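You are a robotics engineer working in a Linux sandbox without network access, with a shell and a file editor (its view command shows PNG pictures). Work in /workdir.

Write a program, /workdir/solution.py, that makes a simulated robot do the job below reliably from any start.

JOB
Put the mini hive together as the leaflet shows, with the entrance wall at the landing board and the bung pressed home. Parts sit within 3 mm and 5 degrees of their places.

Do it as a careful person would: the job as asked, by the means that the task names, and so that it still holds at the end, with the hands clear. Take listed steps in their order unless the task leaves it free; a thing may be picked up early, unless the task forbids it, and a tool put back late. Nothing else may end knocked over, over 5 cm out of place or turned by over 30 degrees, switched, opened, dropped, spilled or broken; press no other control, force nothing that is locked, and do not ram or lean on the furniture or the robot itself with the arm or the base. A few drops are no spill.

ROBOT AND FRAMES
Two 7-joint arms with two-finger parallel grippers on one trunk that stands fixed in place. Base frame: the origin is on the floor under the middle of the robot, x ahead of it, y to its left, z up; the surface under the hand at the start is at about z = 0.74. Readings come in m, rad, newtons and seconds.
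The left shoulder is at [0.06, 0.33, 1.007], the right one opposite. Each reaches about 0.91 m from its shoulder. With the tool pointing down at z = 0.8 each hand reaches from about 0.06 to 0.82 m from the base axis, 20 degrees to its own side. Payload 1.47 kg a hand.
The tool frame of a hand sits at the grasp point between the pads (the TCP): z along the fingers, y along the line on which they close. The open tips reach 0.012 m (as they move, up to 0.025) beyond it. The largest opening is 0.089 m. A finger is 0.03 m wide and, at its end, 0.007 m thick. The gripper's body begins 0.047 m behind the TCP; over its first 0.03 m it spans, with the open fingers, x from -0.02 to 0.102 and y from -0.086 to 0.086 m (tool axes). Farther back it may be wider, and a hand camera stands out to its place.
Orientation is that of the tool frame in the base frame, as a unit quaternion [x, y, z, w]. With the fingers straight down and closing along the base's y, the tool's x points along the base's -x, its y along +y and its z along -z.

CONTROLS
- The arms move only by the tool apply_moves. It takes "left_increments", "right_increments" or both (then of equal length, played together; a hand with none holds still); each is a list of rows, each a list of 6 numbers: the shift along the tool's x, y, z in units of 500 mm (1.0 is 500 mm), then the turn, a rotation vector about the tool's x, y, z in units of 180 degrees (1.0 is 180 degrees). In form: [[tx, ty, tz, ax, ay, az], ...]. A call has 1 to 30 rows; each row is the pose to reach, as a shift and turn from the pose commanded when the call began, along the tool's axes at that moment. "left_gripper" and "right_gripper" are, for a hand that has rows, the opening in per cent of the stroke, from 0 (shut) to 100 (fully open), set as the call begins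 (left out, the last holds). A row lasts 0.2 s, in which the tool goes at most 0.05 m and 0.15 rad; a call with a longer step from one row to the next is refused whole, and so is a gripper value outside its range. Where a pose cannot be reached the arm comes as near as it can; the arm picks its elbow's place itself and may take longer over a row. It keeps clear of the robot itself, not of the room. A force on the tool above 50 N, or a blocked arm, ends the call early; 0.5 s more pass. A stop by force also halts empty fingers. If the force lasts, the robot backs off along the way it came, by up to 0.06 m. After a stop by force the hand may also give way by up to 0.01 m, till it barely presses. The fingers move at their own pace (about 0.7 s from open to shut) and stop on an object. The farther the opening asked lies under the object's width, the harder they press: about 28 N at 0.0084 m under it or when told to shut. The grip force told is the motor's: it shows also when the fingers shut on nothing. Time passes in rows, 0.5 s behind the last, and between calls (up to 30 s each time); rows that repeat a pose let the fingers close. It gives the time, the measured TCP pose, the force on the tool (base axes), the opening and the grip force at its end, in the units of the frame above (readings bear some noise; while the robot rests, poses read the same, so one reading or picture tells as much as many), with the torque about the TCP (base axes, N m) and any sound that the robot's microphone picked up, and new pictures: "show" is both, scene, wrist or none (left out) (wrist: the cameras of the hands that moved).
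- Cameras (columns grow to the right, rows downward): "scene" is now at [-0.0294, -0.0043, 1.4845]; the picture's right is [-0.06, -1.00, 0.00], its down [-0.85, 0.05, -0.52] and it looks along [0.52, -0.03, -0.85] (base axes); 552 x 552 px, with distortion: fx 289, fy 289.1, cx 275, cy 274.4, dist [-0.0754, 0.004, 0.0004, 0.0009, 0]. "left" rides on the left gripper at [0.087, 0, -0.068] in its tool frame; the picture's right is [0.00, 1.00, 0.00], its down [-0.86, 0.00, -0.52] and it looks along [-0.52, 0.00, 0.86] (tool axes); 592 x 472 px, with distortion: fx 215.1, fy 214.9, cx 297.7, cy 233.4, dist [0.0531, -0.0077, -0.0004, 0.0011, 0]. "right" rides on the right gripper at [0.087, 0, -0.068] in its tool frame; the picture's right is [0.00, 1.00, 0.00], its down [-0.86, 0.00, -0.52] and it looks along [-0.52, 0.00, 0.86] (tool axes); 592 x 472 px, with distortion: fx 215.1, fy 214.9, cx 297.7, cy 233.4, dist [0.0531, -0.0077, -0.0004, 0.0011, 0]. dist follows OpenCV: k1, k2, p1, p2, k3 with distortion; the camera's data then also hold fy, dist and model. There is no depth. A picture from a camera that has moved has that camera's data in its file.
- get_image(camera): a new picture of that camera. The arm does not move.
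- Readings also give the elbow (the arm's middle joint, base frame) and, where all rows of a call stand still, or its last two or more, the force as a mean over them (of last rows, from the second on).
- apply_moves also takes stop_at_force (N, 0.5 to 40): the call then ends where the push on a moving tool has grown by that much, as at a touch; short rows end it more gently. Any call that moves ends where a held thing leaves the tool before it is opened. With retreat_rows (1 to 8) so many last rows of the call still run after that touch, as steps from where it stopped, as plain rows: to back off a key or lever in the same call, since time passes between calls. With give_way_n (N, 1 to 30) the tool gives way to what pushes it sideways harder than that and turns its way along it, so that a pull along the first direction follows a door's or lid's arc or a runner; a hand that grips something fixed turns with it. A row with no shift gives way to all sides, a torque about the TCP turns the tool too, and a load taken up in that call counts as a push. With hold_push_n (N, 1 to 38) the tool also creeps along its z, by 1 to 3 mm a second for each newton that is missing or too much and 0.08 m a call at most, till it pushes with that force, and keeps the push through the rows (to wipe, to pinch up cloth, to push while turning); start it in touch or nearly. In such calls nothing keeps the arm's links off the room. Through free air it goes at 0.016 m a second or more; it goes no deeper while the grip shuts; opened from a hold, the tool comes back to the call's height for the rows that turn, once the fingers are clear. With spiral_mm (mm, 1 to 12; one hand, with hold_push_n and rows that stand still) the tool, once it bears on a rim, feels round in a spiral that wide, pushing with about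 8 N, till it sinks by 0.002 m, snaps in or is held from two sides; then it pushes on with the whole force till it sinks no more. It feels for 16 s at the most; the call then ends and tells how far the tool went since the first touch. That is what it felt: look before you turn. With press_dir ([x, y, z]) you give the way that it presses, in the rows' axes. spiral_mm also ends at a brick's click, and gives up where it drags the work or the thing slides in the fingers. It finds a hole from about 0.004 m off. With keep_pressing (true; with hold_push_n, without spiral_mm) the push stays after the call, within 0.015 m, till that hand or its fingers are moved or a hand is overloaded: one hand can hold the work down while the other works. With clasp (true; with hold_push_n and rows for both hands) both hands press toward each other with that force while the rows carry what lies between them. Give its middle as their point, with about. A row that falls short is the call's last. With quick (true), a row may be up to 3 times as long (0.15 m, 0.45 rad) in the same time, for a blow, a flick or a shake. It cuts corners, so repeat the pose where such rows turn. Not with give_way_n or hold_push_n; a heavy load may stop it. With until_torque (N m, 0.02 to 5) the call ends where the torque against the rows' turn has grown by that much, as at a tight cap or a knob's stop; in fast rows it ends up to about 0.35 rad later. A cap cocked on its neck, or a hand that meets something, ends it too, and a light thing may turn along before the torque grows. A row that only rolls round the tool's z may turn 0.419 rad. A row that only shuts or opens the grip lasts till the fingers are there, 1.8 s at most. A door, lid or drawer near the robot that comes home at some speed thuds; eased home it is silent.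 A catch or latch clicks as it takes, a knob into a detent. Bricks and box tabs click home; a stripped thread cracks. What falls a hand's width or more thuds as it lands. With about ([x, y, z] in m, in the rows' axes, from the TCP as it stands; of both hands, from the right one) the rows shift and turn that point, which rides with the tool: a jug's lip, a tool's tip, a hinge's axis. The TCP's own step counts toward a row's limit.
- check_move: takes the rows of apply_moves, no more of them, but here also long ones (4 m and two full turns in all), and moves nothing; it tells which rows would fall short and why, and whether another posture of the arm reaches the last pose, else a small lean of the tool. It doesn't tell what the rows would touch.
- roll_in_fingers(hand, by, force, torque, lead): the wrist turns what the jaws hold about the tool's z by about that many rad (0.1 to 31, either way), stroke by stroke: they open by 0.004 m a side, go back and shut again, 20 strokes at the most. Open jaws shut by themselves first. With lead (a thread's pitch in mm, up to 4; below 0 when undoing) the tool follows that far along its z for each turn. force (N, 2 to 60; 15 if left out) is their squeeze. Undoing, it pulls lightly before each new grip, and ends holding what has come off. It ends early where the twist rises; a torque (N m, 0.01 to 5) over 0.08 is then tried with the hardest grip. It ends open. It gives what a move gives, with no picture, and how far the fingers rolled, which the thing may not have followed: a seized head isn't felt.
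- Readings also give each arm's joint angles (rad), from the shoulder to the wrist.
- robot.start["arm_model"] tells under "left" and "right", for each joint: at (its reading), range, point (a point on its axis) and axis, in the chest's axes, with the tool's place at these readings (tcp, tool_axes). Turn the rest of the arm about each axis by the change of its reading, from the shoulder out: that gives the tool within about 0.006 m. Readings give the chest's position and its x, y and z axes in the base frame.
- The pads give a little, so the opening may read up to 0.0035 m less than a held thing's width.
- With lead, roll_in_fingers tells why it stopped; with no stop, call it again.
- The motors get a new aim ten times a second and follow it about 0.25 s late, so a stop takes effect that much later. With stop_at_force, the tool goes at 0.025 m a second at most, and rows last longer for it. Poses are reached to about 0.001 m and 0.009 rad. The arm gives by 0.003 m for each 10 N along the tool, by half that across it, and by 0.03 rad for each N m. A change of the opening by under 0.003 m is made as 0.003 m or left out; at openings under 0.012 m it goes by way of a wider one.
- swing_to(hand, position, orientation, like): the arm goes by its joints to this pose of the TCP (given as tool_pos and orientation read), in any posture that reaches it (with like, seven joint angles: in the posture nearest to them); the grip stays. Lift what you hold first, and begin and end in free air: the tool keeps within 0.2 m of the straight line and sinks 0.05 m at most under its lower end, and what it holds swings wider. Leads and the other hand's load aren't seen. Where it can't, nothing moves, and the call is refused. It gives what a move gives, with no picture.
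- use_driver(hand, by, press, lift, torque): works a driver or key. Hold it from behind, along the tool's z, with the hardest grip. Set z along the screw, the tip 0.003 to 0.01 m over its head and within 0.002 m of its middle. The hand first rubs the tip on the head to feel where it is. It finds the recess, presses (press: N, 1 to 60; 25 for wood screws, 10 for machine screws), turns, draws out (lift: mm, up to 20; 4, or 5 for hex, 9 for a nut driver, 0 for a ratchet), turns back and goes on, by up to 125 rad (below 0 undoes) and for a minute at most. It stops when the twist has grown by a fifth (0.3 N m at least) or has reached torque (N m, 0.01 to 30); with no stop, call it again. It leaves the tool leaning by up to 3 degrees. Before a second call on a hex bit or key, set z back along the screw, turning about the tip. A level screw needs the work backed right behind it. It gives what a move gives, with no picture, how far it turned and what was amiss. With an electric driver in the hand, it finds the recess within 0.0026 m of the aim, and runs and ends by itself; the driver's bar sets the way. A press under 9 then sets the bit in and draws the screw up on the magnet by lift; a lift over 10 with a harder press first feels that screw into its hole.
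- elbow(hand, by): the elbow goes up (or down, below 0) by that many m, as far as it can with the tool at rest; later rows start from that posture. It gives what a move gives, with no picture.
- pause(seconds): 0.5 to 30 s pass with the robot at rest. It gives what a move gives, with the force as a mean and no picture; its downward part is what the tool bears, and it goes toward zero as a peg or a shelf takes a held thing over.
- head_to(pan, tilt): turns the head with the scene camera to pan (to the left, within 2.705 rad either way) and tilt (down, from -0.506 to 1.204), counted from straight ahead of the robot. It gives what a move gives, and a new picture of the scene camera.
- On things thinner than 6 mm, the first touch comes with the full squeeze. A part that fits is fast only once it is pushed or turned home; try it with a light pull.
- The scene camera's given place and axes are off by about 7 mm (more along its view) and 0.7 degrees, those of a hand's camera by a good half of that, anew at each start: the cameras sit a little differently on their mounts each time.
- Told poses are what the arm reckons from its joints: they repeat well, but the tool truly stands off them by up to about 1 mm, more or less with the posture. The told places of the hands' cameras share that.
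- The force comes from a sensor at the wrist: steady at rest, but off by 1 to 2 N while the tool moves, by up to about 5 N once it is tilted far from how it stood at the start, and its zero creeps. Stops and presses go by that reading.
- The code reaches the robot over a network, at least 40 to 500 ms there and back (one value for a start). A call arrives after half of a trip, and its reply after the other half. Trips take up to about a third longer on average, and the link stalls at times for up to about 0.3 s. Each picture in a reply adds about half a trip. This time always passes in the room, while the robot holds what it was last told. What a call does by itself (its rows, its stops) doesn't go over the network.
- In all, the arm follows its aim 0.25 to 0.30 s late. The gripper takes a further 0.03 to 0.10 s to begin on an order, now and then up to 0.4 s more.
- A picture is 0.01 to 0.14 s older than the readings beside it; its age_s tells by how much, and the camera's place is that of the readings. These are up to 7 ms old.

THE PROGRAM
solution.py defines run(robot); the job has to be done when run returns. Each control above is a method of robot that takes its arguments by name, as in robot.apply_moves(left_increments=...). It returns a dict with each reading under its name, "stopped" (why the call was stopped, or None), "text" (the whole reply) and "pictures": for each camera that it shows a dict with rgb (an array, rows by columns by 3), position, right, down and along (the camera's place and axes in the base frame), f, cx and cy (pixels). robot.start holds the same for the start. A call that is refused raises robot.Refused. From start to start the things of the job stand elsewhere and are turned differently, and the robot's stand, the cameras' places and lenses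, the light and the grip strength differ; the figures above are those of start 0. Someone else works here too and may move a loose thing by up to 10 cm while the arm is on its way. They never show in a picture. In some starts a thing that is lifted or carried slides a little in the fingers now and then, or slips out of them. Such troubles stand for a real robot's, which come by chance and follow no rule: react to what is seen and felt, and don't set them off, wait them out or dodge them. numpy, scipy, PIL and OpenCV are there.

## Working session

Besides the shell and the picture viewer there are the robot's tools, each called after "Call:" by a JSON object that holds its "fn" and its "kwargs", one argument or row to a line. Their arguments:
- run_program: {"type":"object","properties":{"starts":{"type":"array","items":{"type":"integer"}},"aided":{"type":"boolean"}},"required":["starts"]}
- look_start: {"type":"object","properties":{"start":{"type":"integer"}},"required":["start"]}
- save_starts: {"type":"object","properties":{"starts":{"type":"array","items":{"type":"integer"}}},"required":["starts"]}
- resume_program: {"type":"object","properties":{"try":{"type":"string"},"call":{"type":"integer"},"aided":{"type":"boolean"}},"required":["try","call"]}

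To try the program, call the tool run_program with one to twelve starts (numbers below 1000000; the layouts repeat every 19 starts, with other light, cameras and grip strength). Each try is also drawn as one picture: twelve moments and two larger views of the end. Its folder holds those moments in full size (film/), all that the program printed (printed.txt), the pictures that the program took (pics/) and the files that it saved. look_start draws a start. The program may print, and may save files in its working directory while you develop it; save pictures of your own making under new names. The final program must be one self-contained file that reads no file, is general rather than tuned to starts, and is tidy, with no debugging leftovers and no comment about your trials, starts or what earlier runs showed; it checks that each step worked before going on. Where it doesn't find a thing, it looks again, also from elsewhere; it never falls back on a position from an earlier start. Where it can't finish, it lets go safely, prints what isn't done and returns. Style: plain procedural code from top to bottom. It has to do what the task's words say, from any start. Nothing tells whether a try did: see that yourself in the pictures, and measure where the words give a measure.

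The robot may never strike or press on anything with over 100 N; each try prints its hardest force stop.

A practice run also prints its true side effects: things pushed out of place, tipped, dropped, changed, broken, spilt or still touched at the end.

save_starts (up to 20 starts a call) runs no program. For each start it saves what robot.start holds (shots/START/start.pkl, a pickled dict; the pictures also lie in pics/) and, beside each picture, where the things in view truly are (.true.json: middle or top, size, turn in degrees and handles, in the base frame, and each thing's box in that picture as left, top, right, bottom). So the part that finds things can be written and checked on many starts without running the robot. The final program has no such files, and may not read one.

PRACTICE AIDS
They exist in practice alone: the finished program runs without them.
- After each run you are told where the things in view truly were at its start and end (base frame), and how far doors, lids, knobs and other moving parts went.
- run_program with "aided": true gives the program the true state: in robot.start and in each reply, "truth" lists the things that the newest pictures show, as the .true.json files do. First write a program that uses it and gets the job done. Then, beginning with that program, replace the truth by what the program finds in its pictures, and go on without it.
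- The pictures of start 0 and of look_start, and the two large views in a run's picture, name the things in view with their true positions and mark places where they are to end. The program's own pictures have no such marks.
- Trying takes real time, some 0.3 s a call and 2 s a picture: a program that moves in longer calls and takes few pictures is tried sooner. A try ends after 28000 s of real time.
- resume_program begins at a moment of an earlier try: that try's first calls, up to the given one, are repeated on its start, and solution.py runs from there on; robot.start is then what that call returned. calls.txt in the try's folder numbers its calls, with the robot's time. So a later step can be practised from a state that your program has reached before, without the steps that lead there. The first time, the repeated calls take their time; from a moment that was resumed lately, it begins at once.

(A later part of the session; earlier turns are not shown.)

```bash
cd /workdir; cat src/c_vision.py src/d_search.py
```

```text
# ---------------------------------------------------------------- seeing

def new_view(picture, camera, blockers=()):
    """A picture without distortion, with its camera's told pose and the solids that ride before it."""
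    height, width = picture["rgb"].shape[:2]
    lens = np.array([[picture["f"], 0, picture["cx"]], [0, picture.get("fy", picture["f"]), picture["cy"]], [0, 0, 1]])
    bend = np.array(picture.get("dist", np.zeros(5)), float)
    cols, rows = cv2.initUndistortRectifyMap(lens, bend, None, lens, (width, height), cv2.CV_32FC1)
    image = cv2.remap(picture["rgb"].astype(np.float32), cols, rows, cv2.INTER_CUBIC, borderMode=cv2.BORDER_REPLICATE)
    told = shift(*picture["position"])
    told[:3, :3] = Rotation.from_matrix(np.array([picture["right"], picture["down"], picture["along"]]).T).as_matrix()
    return {"image": image.clip(0, 255), "inside": (cols > 2) & (cols < width - 3) & (rows > 2) & (rows < height - 3),
            "lens": lens, "told": told, "camera": camera, "own": np.eye(4), "blockers": list(blockers)}


def eye_of(world, view):
    return view["told"] @ world["mount"][view["camera"]] @ view["own"]


def project(view, eye, points):
    ahead = (points - eye[:3, 3]) @ eye[:3, :3]
    depth = np.where(ahead[..., 2:] > 0.01, ahead[..., 2:], 1e-6)
    return ahead[..., :2] / depth * view["lens"].diagonal()[:2] + view["lens"][:2, 2]


def in_picture(view, pixels):
    height, width = view["inside"].shape
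    cols = np.rint(pixels[..., 0].clip(0, width - 1)).astype(int)
    rows = np.rint(pixels[..., 1].clip(0, height - 1)).astype(int)
    return view["inside"][rows, cols] & (cols > 0) & (cols < width - 1) & (rows > 0) & (rows < height - 1)


def hidden(origin, points, bodies):
    """Which points lie behind one of the bodies, each given as (solids, pose)."""
    out = np.zeros(len(points), bool)
    for solids, pose in bodies:
        back = np.linalg.inv(pose)
        start, ends = placed(back, origin), placed(back, points)
        for body in solids:
            before = body["planes"][:, :3] @ start + body["planes"][:, 3]
            change = body["planes"][:, :3] @ (ends - start).T
            change[abs(change) < 1e-12] = 1e-12
            crossing = -before[:, None] / change
            enter = np.where(change < 0, crossing, 0).max(0)
            leave = np.where(change > 0, crossing, 1).min(0)
            out |= enter < leave
    return out


def bodies_of(world, leave_out=()):
    return [(t["shape"]["solids"], t["pose"]) for name, t in world["things"].items() if name not in leave_out]


def seen_edges(world, view, name, anywhere=False):
    """The points of a thing's edges that this view shows, in its own frame, and the edges' directions.

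    With anywhere, the picture's border and the fingers before the camera do not count.
    """
    thing, eye = world["things"][name], eye_of(world, view)
    pose, edges = thing["pose"], thing["shape"]["edges"]
    sight = unit(placed(np.linalg.inv(pose), eye[:3, 3]) - edges[:, 0])
    first, second = (edges[:, 2] * sight).sum(1), (edges[:, 3] * sight).sum(1)
    bend = (edges[:, 2] * edges[:, 3]).sum(1)
    shows = (np.maximum(first, second) > 0) & ((bend < 0.9) | (bend > 0.9999) | (first * second < 0))
    edges = edges[shows & (anywhere | in_picture(view, project(view, eye, placed(pose, edges[:, 0]))))]
    outward = unit(edges[:, 2] + edges[:, 3])
    points = placed(pose, edges[:, 0] + 0.4 * MM * outward)
    edges = edges[~hidden(eye[:3, 3], points, bodies_of(world) + ([] if anywhere else view["blockers"]))]
    return edges[:, 0], edges[:, 1]


def edge_pixels(view, eye, pose, points, directions):
    """Where edge points fall in the picture, and the edges' normals there."""
    pixels = project(view, eye, placed(pose, points))
    along = project(view, eye, placed(pose, points + MM * directions)) - pixels
    length = np.linalg.norm(along, axis=-1)
    along = unit(along)
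    return pixels, np.stack([-along[..., 1], along[..., 0]], -1), length


def find_steps(view, pixels, normals, reach):
    """Steps of colour across each edge point: the offsets in pixels and strengths of the four best."""
    offsets = np.arange(-reach - 1.5, reach + 1.6, 0.5)
    along = np.stack([normals[:, 1], -normals[:, 0]], -1)
    profile = 0
    for k in (-2, -1, 0, 1, 2):
        at = (pixels[:, None] + k * along[:, None] + offsets[None, :, None] * normals[:, None]).astype(np.float32)
        profile = profile + cv2.remap(view["image"], at[..., 0], at[..., 1], cv2.INTER_CUBIC) / 5
    slope = np.linalg.norm(profile[:, 4:] + profile[:, 3:-1] - profile[:, 1:-3] - profile[:, :-4], axis=2) / 3
    left, mid, right = slope[:, :-2], slope[:, 1:-1], slope[:, 2:]
    strength = np.where((mid > left) & (mid >= right), mid, 0)
    where = offsets[3:-3] + 0.25 * (left - right) / np.minimum(left - 2 * mid + right, -1e-6)
    best = np.argsort(-strength, axis=1)[:, :4]
    return np.take_along_axis(where, best, 1), np.take_along_axis(strength, best, 1)


def measure(world, view, name, reach):
    """Match a thing's edges with steps of colour within reach pixels."""
    points, directions = seen_edges(world, view, name)
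    pixels, normals, length = edge_pixels(view, eye_of(world, view), world["things"][name]["pose"], points, directions)
    keep = length > 0.25
    if keep.sum() < 5:
        return None
    offsets, strength = find_steps(view, pixels[keep], normals[keep], reach)
    trust = np.clip((strength - 1.5) / 6, 0, 1) * np.sqrt(strength / np.maximum(strength.max(1, keepdims=True), 1e-6))
    return {"view": view, "name": name, "points": points[keep], "normals": normals[keep], "trust": trust,
            "marks": (pixels[keep] * normals[keep]).sum(1, keepdims=True) + offsets,
            "share": np.minimum(length[keep] * 2.5 / 5, 1)}


def misfit(world, match, width):
    """Per edge point: the distance in pixels to the likeliest step, its weight, and its slope in space."""
    view, eye = match["view"], eye_of(world, match["view"])
    points = placed(world["things"][match["name"]]["pose"], match["points"])
    now = (project(view, eye, points) * match["normals"]).sum(1)
    slope = np.stack([((project(view, eye, points + 1e-5 * axis) * match["normals"]).sum(1) - now) / 1e-5 for axis in (X, Y, Z)], 1)
    off = match["marks"] - now[:, None]
    weight = match["trust"] / (1 + (off / width) ** 2) ** 2
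    best = weight.argmax(1)[:, None]
    return np.take_along_axis(off, best, 1)[:, 0], np.take_along_axis(weight, best, 1)[:, 0], points, slope


def twist_slope(pose, points, slope):
    return np.c_[slope @ pose[:3, :3], np.cross(points - pose[:3, 3], slope) @ pose[:3, :3]]


def fit(world, views, doubts, reaches=(5, 3), mounts=(), drifts=()):
    """Move the things named in doubts, each within its doubt, till their edges lie on the pictures'.

    The seats of the cameras named in mounts are found too, and the own error of each (view, doubt) in drifts.
    Returns, per thing, the share of its visible edges that the pictures bear out, and their amount.
    """
    unknowns = [(world["things"][name], "pose", firm) for name, firm in doubts.items()]
    slot = {name: k for k, name in enumerate(doubts)}
    for camera in mounts:
        slot[camera] = len(unknowns)
        unknowns.append((world["mount"], camera, doubt(5, 0.6)))
    for view, firm in drifts:
        slot[id(view)] = len(unknowns)
        unknowns.append((view, "own", firm))
    first = [holder[key].copy() if key == "pose" else np.eye(4) for holder, key, _ in unknowns]
    firmness = block_diag(*[firm for _, _, firm in unknowns])
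    for reach in reaches:
        matches = [m for m in (measure(world, v, name, reach) for v in views for name in doubts) if m]
        for width in np.geomspace(reach * 0.7, max(reach * 0.25, 0.7), 5):
            normal = firmness.copy()
            pull = -firmness @ np.concatenate([twist_between(a, holder[key]) for a, (holder, key, _) in zip(first, unknowns)])
            for match in matches:
                off, weight, points, slope = misfit(world, match, width)
                rows, slots = [twist_slope(world["things"][match["name"]]["pose"], points, slope)], [slot[match["name"]]]
                for key in (match["view"]["camera"], id(match["view"])):
                    if key in slot:
                        rows.append(-twist_slope(eye_of(world, match["view"]), points, slope))
                        slots.append(slot[key])
                rows, index = np.hstack(rows), np.concatenate([6 * k + np.arange(6) for k in slots])
                weighted = rows * (weight * match["share"] / width ** 2)[:, None]
                normal[np.ix_(index, index)] += weighted.T @ rows
                pull[index] += weighted.T @ off
            for (holder, key, _), step in zip(unknowns, np.linalg.solve(normal, pull).reshape(-1, 6)):
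                holder[key] = holder[key] @ twist_pose(step)
    found, total = dict.fromkeys(doubts, 0.0), dict.fromkeys(doubts, 0.0)
    for match in matches:
        found[match["name"]] += misfit(world, match, 1.5)[1] @ match["share"]
        total[match["name"]] += match["share"].sum()
    return {name: (found[name] / max(total[name], 1.0), total[name]) for name in doubts}


# ---------------------------------------------------------------- searching

def edge_maps(view, tolerance):
    """For eight directions: how much more clearly than usual an edge runs within tolerance pixels."""
    image = cv2.GaussianBlur(np.sqrt(view["image"] + 4), (0, 0), 0.9)
    right, down = (cv2.Sobel(image, cv2.CV_32F, dx, 1 - dx, scale=1 / 8) for dx in (1, 0))
    steps = [np.linalg.norm(right * np.cos(a) + down * np.sin(a), axis=2) for a in np.arange(8) * np.pi / 8]
    disc = cv2.getStructuringElement(cv2.MORPH_ELLIPSE, (2 * tolerance + 1,) * 2)
    maps = []
    for k in range(8):
        clear = (steps[k] - 2 * steps[k - 4]).clip(0).astype(np.float32)
        near = cv2.GaussianBlur(cv2.dilate(clear / (clear + 0.15), disc), (0, 0), 0.6 * tolerance)
        maps.append((near - cv2.blur(near, (41, 41))) * view["inside"])
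    return np.array(maps)


def grid(reach, step):
    """Shifts that fill a box of this reach along x, y and z."""
    return step * np.array(list(itertools.product(*(range(-round(r / step), round(r / step) + 1) for r in reach))))


def likely_poses(world, views, name, poses, shifts, tolerance, count):
    """Among all these poses under all these shifts, the few that the pictures' edges bear out best."""
    trial = {"mount": world["mount"], "things": {name: dict(world["things"][name])}}
    scores = np.zeros((len(poses), len(shifts)))
    for view in views:
        maps, eye = edge_maps(view, tolerance), eye_of(world, view)
        for k, pose in enumerate(poses):
            trial["things"][name]["pose"] = pose
            points, directions = seen_edges(trial, view, name, anywhere=True)
            thinned = np.linspace(0, len(points) - 1, min(len(points), 120)).astype(int)
            points, directions = points[thinned], directions[thinned]
            _, normals, length = edge_pixels(view, eye, pose, points, directions)
            turned = np.rint(np.arctan2(normals[:, 1], normals[:, 0]) * 8 / np.pi).astype(int) % 8
            to_pixels = eye[:3, :3] @ view["lens"].T
            at = ((placed(pose, points) - eye[:3, 3]) @ to_pixels).T.astype(np.float32)[:, None]
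            cols, rows, depth = at + (shifts @ to_pixels).T.astype(np.float32)[..., None]
            depth = depth.clip(1e-4)
            cols = (cols / depth + 0.5).clip(0, maps.shape[2] - 1).astype(np.int32)
            rows = (rows / depth + 0.5).clip(0, maps.shape[1] - 1).astype(np.int32)
            scores[k] += maps[turned, rows, cols] @ length.clip(0, 2) / max(length.clip(0, 2).sum(), 1e-6)
    best = []
    for flat in np.argsort(-scores, axis=None)[:400]:
        k, m = np.unravel_index(flat, scores.shape)
        pose = shift(*shifts[m]) @ poses[k]
        if all((abs(twist_between(other, pose)) > np.repeat((0.012, 0.25), 3)).any() for other in best):
            best.append(pose)
        if len(best) == count:
            break
    return best


def search(world, views, name, poses, shifts, firm, tolerance=2, count=4):
    """Put a thing at the pose that fits the pictures best; returns how well it fits, as fit does."""
    thing, results = world["things"][name], []
    for pose in likely_poses(world, views, name, poses, shifts, tolerance, count):
        thing["pose"] = pose
        results.append((fit(world, views, {name: firm}, (2 * tolerance + 1, 3))[name], thing["pose"]))
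    rating, thing["pose"] = max(results, key=lambda r: r[0][0] * r[0][1] / (r[0][1] + 15))
    return rating


def packed_kit():
    """The work board with the hive floor and the parts in their holders, as one shape."""
    members = [(SHAPES["board"], np.eye(4)), (SHAPES["hive floor"], JIG)]
    members += [(SHAPES[kind], shift(*np.array(holder) * MM)) for kind, holder, _ in PARTS.values() if holder]
    solids = [solid(placed(pose, s["corners"]) / MM) for member, pose in members for s in member["solids"]]
    edges = np.concatenate([member["edges"] + np.outer((1, 0, 0, 0), pose[:3, 3]) for member, pose in members])
    return {"solids": solids, "edges": edges}
```

```bash
cd /workdir; cat src/e_plan.py src/f_motion.py
```

```text
# ---------------------------------------------------------------- planning

HANDS = ("left", "right")
SIDE = {"left": 1, "right": -1}
OTHER = {"left": "right", "right": "left"}

# Space that the arms keep out of, in the work board's frame: the table, and what is beside and behind it.
ROOM = [box((-220, 600), both(520), (-80, -10)), box((-10, 600), (-560, -490), (-10, 1200)),
        box((540, 600), both(560), (-10, 1200)),
        solid([(x, y, z) for x, z in ((210, -10), (210, 120), (310, 280), (600, 280), (600, -10)) for y in both(520)])]
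# The same in the base frame: the robot's neck and the other arm's foot.
OWN_BODY = {hand: [box((-200, 20), both(50), (0, 1560)), box((-20, 140), (-250 * s, -410 * s), (700, 1100))]
            for hand, s in SIDE.items()}
KIT_SPACE = [box((-160, 180), (-410, 430), (0, 130))]
TRAVEL_HEIGHT = 0.22


def arm_chain(job, hand, angles):
    """For many postures at once: the tool's pose, and a point and the axis of every joint."""
    model = job["arms"][hand]
    frame = np.tile(job["chest"], (len(angles), 1, 1))
    points, axes = [], []
    for k, (point, axis) in enumerate(zip(np.array(model["point"]), unit(np.array(model["axis"])))):
        points.append(frame[:, :3, :3] @ point + frame[:, :3, 3])
        axes.append(frame[:, :3, :3] @ axis)
        step = np.tile(np.eye(4), (len(angles), 1, 1))
        step[:, :3, :3] = Rotation.from_rotvec(np.outer(angles[:, k] - model["at"][k], axis)).as_matrix()
        step[:, :3, 3] = point - step[:, :3, :3] @ point
        frame = frame @ step
    tool = shift(*model["tcp"])
    tool[:3, :3] = Rotation.from_matrix(np.array(model["tool_axes"]).T).as_matrix()
    return frame @ tool, np.stack(points, 1), np.stack(axes, 1)


def follow(job, hand, angles, goals, rounds):
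    """Bring postures to the goals by the least joint motion, as the arm itself does."""
    for _ in range(rounds):
        tools, points, axes = arm_chain(job, hand, angles)
        slopes = np.concatenate([np.cross(axes, tools[:, None, :3, 3] - points), axes], 2)
        square = slopes.transpose(0, 2, 1) @ slopes + 2e-5 * np.eye(6)
        step = (slopes @ np.linalg.solve(square, pose_errors(tools, goals)[..., None]))[..., 0]
        angles = angles + step / np.maximum(1, abs(step).max(1, keepdims=True) / 0.3)
    return angles


def postures_for(job, hand, goals):
    """Elbow-up postures for each goal, with the elbow swung to several sides. Also gives each one's goal."""
    swings = (-0.6, -0.2, 0.2, 0.6)
    index = np.repeat(np.arange(len(goals)), len(swings))
    model, swing = job["arms"][hand], np.tile(swings, len(goals))
    toward = goals[index, :3, 3] - 0.25 * goals[index, :3, 2] - placed(job["chest"], np.array(model["point"][0]))
    sense = np.sign(model["axis"][0][2])
    angles = np.zeros((len(index), 7)) + (0, 0.3, 0, 1.7, 0, 1.2, 0)
    angles[:, 0], angles[:, 2] = sense * np.arctan2(toward[:, 1], toward[:, 0]) + 1.5 * swing, -1.5 * swing
    tools, _, axes = arm_chain(job, hand, angles)
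    wanted = goals[index, :3, 0]
    angles[:, 6] = np.arctan2((np.cross(tools[:, :3, 0], wanted) * axes[:, 6]).sum(1), (tools[:, :3, 0] * wanted).sum(1))
    angles = follow(job, hand, angles, goals[index], 20)
    angles[:, ::2] = (angles[:, ::2] + np.pi) % (2 * np.pi) - np.pi
    return angles, index


def on_board(job, points):
    return placed(np.linalg.inv(job["world"]["things"]["board"]["pose"]), points)


def room_gap(job, hand, points):
    """How far each point is from the room, the trunk and the other arm."""
    tool, joints, _ = (v[0] for v in arm_chain(job, OTHER[hand], np.array([job["reading"][OTHER[hand] + "_joint angles"]])))
    bones = [joints[0], joints[3], joints[5], placed(tool, -0.1 * Z), placed(tool, CAMERA_SPOT), placed(tool, -0.03 * Z)]
    arm = np.concatenate([np.linspace(a, b, 6) for a, b in zip(bones, bones[1:])])
    to_arm = np.linalg.norm(points[..., None, :] - arm, axis=-1).min(-1) - 0.07
    return np.min([gap_to(ROOM, on_board(job, points)), gap_to(OWN_BODY[hand], points), to_arm], axis=0)


def strain(job, hand, angles, goals=None):
    """How awkward each posture is: near a joint's end, stretched, with a low elbow or close to the room.

    With goals, the tool has to be there; without, it has to be well above the kit.
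    """
    tools, points, axes = arm_chain(job, hand, angles)
    ranges = np.array(job["arms"][hand]["range"])
    play = np.minimum(angles - ranges[:, 0], ranges[:, 1] - angles).min(1)
    elbow, wrist = points[:, 3], points[:, 5]
    bend = wrist + axes[:, 4] * ((elbow - wrist) * axes[:, 4]).sum(1, keepdims=True)
    links = np.stack([elbow, wrist] + [bend + k * (wrist - bend) for k in (0.1, 0.3, 0.5, 0.75)], 1)
    gap = np.minimum(room_gap(job, hand, links), gap_to(KIT_SPACE, on_board(job, links))).min(1) - 0.06
    body = np.stack([tools[:, :3] @ (x, 0, z, 1) for x, z in ((0.09, -0.08), (0, -0.1), (0, -0.17), (0, 0))], 1)
    cost = ((0.5 - play).clip(0) / 0.25) ** 2 + ((1.15 - angles[:, 3]).clip(0) / 0.2) ** 2
    cost += ((0.08 - gap).clip(0) / 0.04) ** 2 + ((points[:, 0, 2] + 0.15 - elbow[:, 2]).clip(0) / 0.1) ** 2
    barred = (play < 0.12) | (angles[:, 3] < 0.55) | (gap < 0.015) | (room_gap(job, hand, body[:, :3]).min(1) < 0.04)
    if goals is None:
        barred |= np.minimum(room_gap(job, hand, body), gap_to(KIT_SPACE, on_board(job, body))).min(1) < 0.05
    else:
        barred |= abs(pose_errors(tools, goals)).max(1) > 0.002
    return np.where(barred, np.inf, cost)


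def between(a, b, part):
    """The poses that lie this part of the way from poses a to poses b."""
    errors, out = pose_errors(a, b) * part, a.copy()
    out[:, :3, 3] += errors[:, :3]
    out[:, :3, :3] = Rotation.from_rotvec(errors[:, 3:]).as_matrix() @ a[:, :3, :3]
    return out


def rehearse(job, hand, angles, cost, starts, ends):
    """Follow straight legs in thought; gives the postures at their ends and the worst strain so far."""
    angles, cost, live = angles.copy(), cost.copy(), np.isfinite(cost)
    if live.any():
        count = int((abs(pose_errors(starts[live], ends[live])) / np.repeat((0.05, 0.2), 3)).max()) + 1
        for k in range(1, count + 1):
            goals = between(starts[live], ends[live], k / count)
            angles[live] = follow(job, hand, angles[live], goals, 4)
            cost[live] = np.maximum(cost[live], strain(job, hand, angles[live], goals))
    return angles, cost


def best_route(job, hand, routes, extra):
    """Of routes of tool poses with extra costs: the best one's cost, its index and its first posture.

    The posture is None where the tool can glide straight to the route's beginning.
    """
    now, count = np.array(job["reading"][hand + "_joint angles"]), len(routes)
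    here = np.tile(job["aim"][hand], (count, 1, 1))
    glided, glide_cost = rehearse(job, hand, np.tile(now, (count, 1)), np.zeros(count), here, routes[:, 0])
    swung, index = postures_for(job, hand, routes[:, 0])
    swing_cost = strain(job, hand, swung, routes[index, 0])
    for part in np.arange(0.1, 1, 0.1):
        swing_cost[np.isinf(strain(job, hand, now + part * (swung - now)))] = np.inf
    first, cost, index = np.r_[glided, swung], np.r_[glide_cost, swing_cost], np.r_[np.arange(count), index]
    angles = first
    for leg in range(1, routes.shape[1]):
        angles, cost = rehearse(job, hand, angles, cost, routes[index, leg - 1], routes[index, leg])
    cost += np.asarray(extra)[index] + 0.15 * np.linalg.norm(first - now, axis=1) + 1.5 * (np.arange(len(first)) >= count)
    best = cost.argmin()
    return cost[best], index[best], first[best] if best >= count else None


def hand_points(opening):
    solids = gripper_solids(opening) + CAMERA_BODY
    return np.concatenate([edges_of(s, 9 * MM)[:, 0] for s in solids] + [s["corners"] for s in solids])


def hand_gaps(tools, opening, bodies):
    """How far the gripper stays from the bodies at each of these tool poses, up to 20 mm."""
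    points = np.einsum("nij,pj->npi", tools[:, :3, :3], hand_points(opening)) + tools[:, None, :3, 3]
    gaps = np.full(points.shape[:2], 0.02)
    for solids, pose in bodies:
        local = placed(np.linalg.inv(pose), points)
        corners = np.concatenate([s["corners"] for s in solids])
        near = ((local > corners.min(0) - 0.02) & (local < corners.max(0) + 0.02)).all(-1)
        gaps[near] = np.minimum(gaps[near], gap_to(solids, local[near]))
    return gaps.min(1)


def pinch(tip, across, lean, width):
    """The tool's pose with its fingertips at tip (mm), closing along across, leaning about that line."""
    fingers = Rotation.from_rotvec(across * lean).apply(-Z)
    tool = shift(*(np.array(tip) * MM - tip_reach(width) * fingers))
    tool[:3, :3] = np.array([np.cross(across, fingers), across, fingers]).T
    return tool


# kind: middles of the upper edges to take it by, the line on which the fingers close, the width
# there, how deep the fingers may go and how far from the middle they may take it (mm)
HOLDS = {
    "entrance wall": ([(4, 0, 105)], X, 18, (36, 29), (0, 25, 50)),
    "plain long wall": ([(-4, 0, 105)], X, 18, (36, 29), (0, 25, 50)),
    "short wall": ([(0, 0, 105)], Y, 10, (34, 25), (0, 15, 28)),
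    "wax frame": ([(0, 0, 94)], Y, 16, (22, 15), (0, 12, 22)),
    "frame feeder": ([(0, 0, 94)], Y, 16, (11,), (0, 12, 22)),
    "crown board": ([(0, -50, 22), (0, 50, 22)], Y, 14, (12.5,), (0,)),
    "hive roof": ([(0, 0, 82)], X, 16, (15,), (0,)),
}


def grips_for(kind, pose):
    """Ways to take a part that lies at this pose: (cost, tool pose in the part's frame, width)."""
    grips = []
    if kind == "entrance gate":
        for lean in np.array((16, 22, 30, 38, 46)) * DEG:
            tip = np.array([7.5 - 16 * np.cos(lean), 0, 24 + 13 * np.tan(lean) - 16 * np.sin(lean)])
            grips.append(((lean / DEG - 26) ** 2 / 100, pinch(tip, Y, -lean, 0.07), 0.07))
    elif kind == "cork bung":
        tilt = np.arccos(min(pose[2, 2], 1.0))
        if tilt < 12 * DEG:
            for k, deep in itertools.product(range(12), (11, 9, 7)):
                grips.append((0.3 * (11 - deep), pinch((19 - deep) * Z, turn(Z * k * 30 * DEG)[:3, 0], 0, 0.036), 0.036))
        else:
            level = unit(np.cross(Z, pose[2, :3]))
            for sense, lean, deep in itertools.product((-1, 1), np.linspace(0, tilt, 5), (11, 9, 7)):
                uphill = -turn(level * lean)[:3, :3] @ np.cross(level, Z)
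                tip = (19 - deep + 5 * np.sin(lean)) * Z + (11 * uphill if lean else 0)
                grips.append((3 * lean ** 2 + 0.3 * (11 - deep), pinch(tip, sense * level, sense * lean, 0.036), 0.036))
    else:
        tops, across, width, depths, offsets = HOLDS[kind]
        leans = (0, 12, -12, 24, -24, 34, -34, 43, -43, 51, -51, 58, -58, 65, -65)
        for top, lean, sense, deep, offset in itertools.product(tops, leans, (-1, 1), depths, offsets):
            back = np.sign(lean) * np.cross(across, Z)
            if lean or not offset:
                tip = np.array(top) + offset * back - (deep - 16 * np.sin(abs(lean) * DEG)) * Z
                cost = (lean / 20) ** 2 + (offset / 18) ** 2 + 0.1 * (depths[0] - deep)
                grips.append((cost, pinch(tip, sense * across, sense * lean * DEG, width * MM), width * MM))
    return grips


def seats_of(world, name):
    """Where a part belongs, and the poses in which it fits there just as well."""
    kind, _, place = PARTS[name]
    seat = world["things"]["hive floor"]["pose"] @ shift(*np.array(place) * MM)
    if kind == "cork bung":
        seat = world["things"]["crown board"]["pose"] @ shift(z=2 * MM)
        return [seat @ turn(Z * k * 30 * DEG) for k in range(12)]
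    return [seat] if "wall" in kind and kind != "short wall" else [seat, seat @ turn(Z * np.pi)]


def carry_height(name):
    """The height over the board at which a part's foot clears all that is on its way."""
    return {"entrance gate": 0.06, "cork bung": 0.169, "hive roof": 0.169}.get(name, 0.147)


def at_least(world, pose, height):
    """The pose, raised if need be to this height over the board."""
    return raised(pose, max(world["things"]["board"]["pose"][2, 3] + height - pose[2, 3], 0))


def plan_part(job, name, hand):
    """Choose the grip and the arm's posture for taking a part and setting it in. None if there is no way."""
    world = job["world"]
    lies, height = world["things"][name]["pose"], carry_height(name)
    grips = grips_for(PARTS[name][0], lies)
    tools, width = np.array([g[1] for g in grips]), grips[0][2]
    others = bodies_of(world, [name]) + [(ROOM, world["things"]["board"]["pose"])]
    own = [(world["things"][name]["shape"]["solids"], np.eye(4))]
    clear = np.minimum(hand_gaps(lies @ tools, min(width + 0.014, 0.086), others), hand_gaps(tools, width + 0.008, own) + 0.003)
    options = []
    for seat in seats_of(world, name):
        swivel = np.linalg.norm(twist_between(lies, seat)[3:])
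        if swivel < 100 * DEG:
            gaps = np.minimum(clear, hand_gaps(seat @ tools, width, others))
            for (cost, tool, _), gap in zip(grips, gaps):
                if gap > 0.0005:
                    route = [at_least(world, lies @ tool, TRAVEL_HEIGHT), lies @ tool, at_least(world, lies, height) @ tool,
                             at_least(world, seat, height) @ tool, seat @ tool, at_least(world, seat @ tool, TRAVEL_HEIGHT)]
                    options.append((cost + swivel ** 2 + ((0.008 - gap).clip(0) / 0.004) ** 2, tool, seat, route))
    if not options:
        return None
    cost, k, posture = best_route(job, hand, np.array([o[3] for o in options]), [o[0] for o in options])
    _, tool, seat, route = options[k]
    plan = {"cost": cost, "hand": hand, "posture": posture, "entry": route[0], "tool": tool, "width": width,
            "swivel": np.linalg.inv(seats_of(world, name)[0]) @ seat}
    return plan if np.isfinite(cost) else None


# ---------------------------------------------------------------- moving

class Mishap(Exception):
    """A step went wrong."""


def tool_of(job, hand):
    tool = shift(*job["reading"][hand + "_tool_pos"])
    tool[:3, :3] = Rotation.from_quat(job["reading"][hand + "_orientation"]).as_matrix()
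    return tool


def opening_of(job, hand):
    return job["reading"][hand + "_gripper_width"]


def move(job, hand, poses, **options):
    """Take the tool through these poses, a row each. Returns why it stopped early, or None."""
    for k in range(0, len(poses), 30):
        rows = [(twist_between(job["aim"][hand], p) / np.repeat((0.5, np.pi), 3)).tolist() for p in poses[k:k + 30]]
        job["reading"] = job["robot"].apply_moves(**{hand + "_increments": rows}, **options)
        job["snapped"] |= "snap" in job["reading"]["text"]
        # Rows count from the commanded pose, which is not told: it is the last row, unless the tool stands clearly off that.
        last = poses[k:k + 30][-1]
        errors = error_between(last, tool_of(job, hand))
        job["aim"][hand] = nudged(last, errors * (abs(errors) > np.repeat((0.8 * MM, 0.45 * DEG), 3)))
        if job["reading"]["stopped"]:
            return job["reading"]["stopped"]
    return None


def line(start, end, step, turn_step=0.12):
    """Poses along a straight line, after start and up to end."""
    errors = error_between(start, end)
    count = int(max(np.linalg.norm(errors[:3]) / step, np.linalg.norm(errors[3:]) / turn_step) - 1e-6) + 1
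    return [between(start[None], end[None], k / count)[0] for k in range(1, count + 1)]


def glide(job, hand, goal, step=0.04, opening=None, via=None):
    """Go straight to a pose, or by way of another, with nothing in the way."""
    start = job["aim"][hand]
    poses = line(start, goal, step) if via is None else line(start, via, step) + line(via, goal, step)
    stopped = move(job, hand, poses, **({} if opening is None else fingers_to(hand, opening)))
    if not stopped and apart(job["aim"][hand], goal, 1.6, 0.8):
        stopped = move(job, hand, line(job["aim"][hand], goal, step))
    if stopped or apart(job["aim"][hand], goal, 7, 3):
        raise Mishap(f"the {hand} hand did not get where it should: {stopped or 'out of reach'}")


def fingers_to(hand, opening):
    return {hand + "_gripper": float(np.clip(100 * opening / FULL_OPENING, 0, 100))}


def set_fingers(job, hand, opening):
    move(job, hand, [job["aim"][hand]], **fingers_to(hand, opening))


def lower(job, hand, height, step, force):
    """Go straight down to this height of the TCP, or till the hand feels that force. True at a touch."""
    aim = job["aim"][hand]
    return move(job, hand, line(aim, raised(aim, height - aim[2, 3]), step), stop_at_force=force) is not None


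def settle(job, hand, goal, point, length, mm):
    """Bring a point that rides with the tool, and a line of this length through it, within mm of their goal.

    The arm makes no step under about 1 mm or half a degree, but each detour leaves a new small error.
    """
    aim = goal
    for _ in range(8):
        errors = error_between(tool_of(job, hand) @ shift(*point), goal @ shift(*point))
        wrong = abs(errors) * (1, 1, 0, 0, 0, length / 2) > np.array((1, 1, 1, 1, 1, 0.75)) * mm * MM
        if not wrong.any():
            break
        aim = nudged(aim, 0.5 * errors * wrong)
        glide(job, hand, aim, via=nudged(aim, np.sign(errors) * wrong * np.repeat((2.4 * MM, 1.1 * DEG), 3)))


def rise(job, hand):
    above = at_least(job["world"], job["aim"][hand], TRAVEL_HEIGHT)
    if apart(job["aim"][hand], above, 3, 1):
        glide(job, hand, above)


def travel(job, hand, goal, posture):
    """Go through free air: straight, or by the joints where a posture is given."""
    if posture is None:
        glide(job, hand, goal)
        return
    orientation = Rotation.from_matrix(goal[:3, :3]).as_quat()
    job["reading"] = job["robot"].swing_to(hand=hand, position=goal[:3, 3].tolist(), orientation=orientation.tolist(), like=posture.tolist())
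    job["aim"][hand] = tool_of(job, hand)
    if job["reading"]["stopped"]:
        raise Mishap(f"the {hand} arm was stopped: {job['reading']['stopped']}")


def travel_to_one_of(job, hand, goals, extra):
    """Go to the handiest of these poses, all well above the kit. False if none can be reached."""
    cost, k, posture = best_route(job, hand, np.array(goals)[:, None], extra)
    if np.isfinite(cost):
        travel(job, hand, goals[k], posture)
    return np.isfinite(cost)


def park(job, hand):
    """Bring a hand out of the other's way and out of the head camera's view."""
    if job["post"][hand] != "parked":
        rise(job, hand)
        spot = shift(0.22, 0.47 * SIDE[hand], 1.08) @ turn(Y * np.pi)
        if not travel_to_one_of(job, hand, [spot @ turn(Z * k * 45 * DEG) for k in range(8)], np.zeros(8)):
            raise Mishap(f"the {hand} hand finds no way to its parking place")
        job["post"][hand] = "parked"


def watch(job, hand):
    """Post a hand where its camera sees the hive and the space over it from the side, or else park it."""
    if job["post"][hand] != "watching":
        rise(job, hand)
        hive, side, goals, extra = job["world"]["things"]["hive floor"]["pose"], SIDE[hand], [], []
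        for bearing, distance, (lean, spin) in itertools.product((42, 52, 62), (0.35, 0.39), ((20, 50), (30, 45), (40, 55), (50, 30))):
            goals.append(hive @ turn(-Z * side * bearing * DEG) @ shift(x=-distance, z=0.3) @ turn(Y * (180 - lean) * DEG)
                         @ turn(-Z * side * spin * DEG) @ shift(*-CAMERA_SPOT))
            extra.append(((bearing - 48) / 12) ** 2 + 30 * distance)
        if travel_to_one_of(job, hand, goals, extra):
            set_fingers(job, hand, 0)
            job["post"][hand] = "watching"
        else:
            park(job, hand)


def take_turn(job, hand, wait=park):
    """Give the space over the board to this hand."""
    wait(job, OTHER[hand])
    job["post"][hand] = "working"
    rise(job, hand)
```

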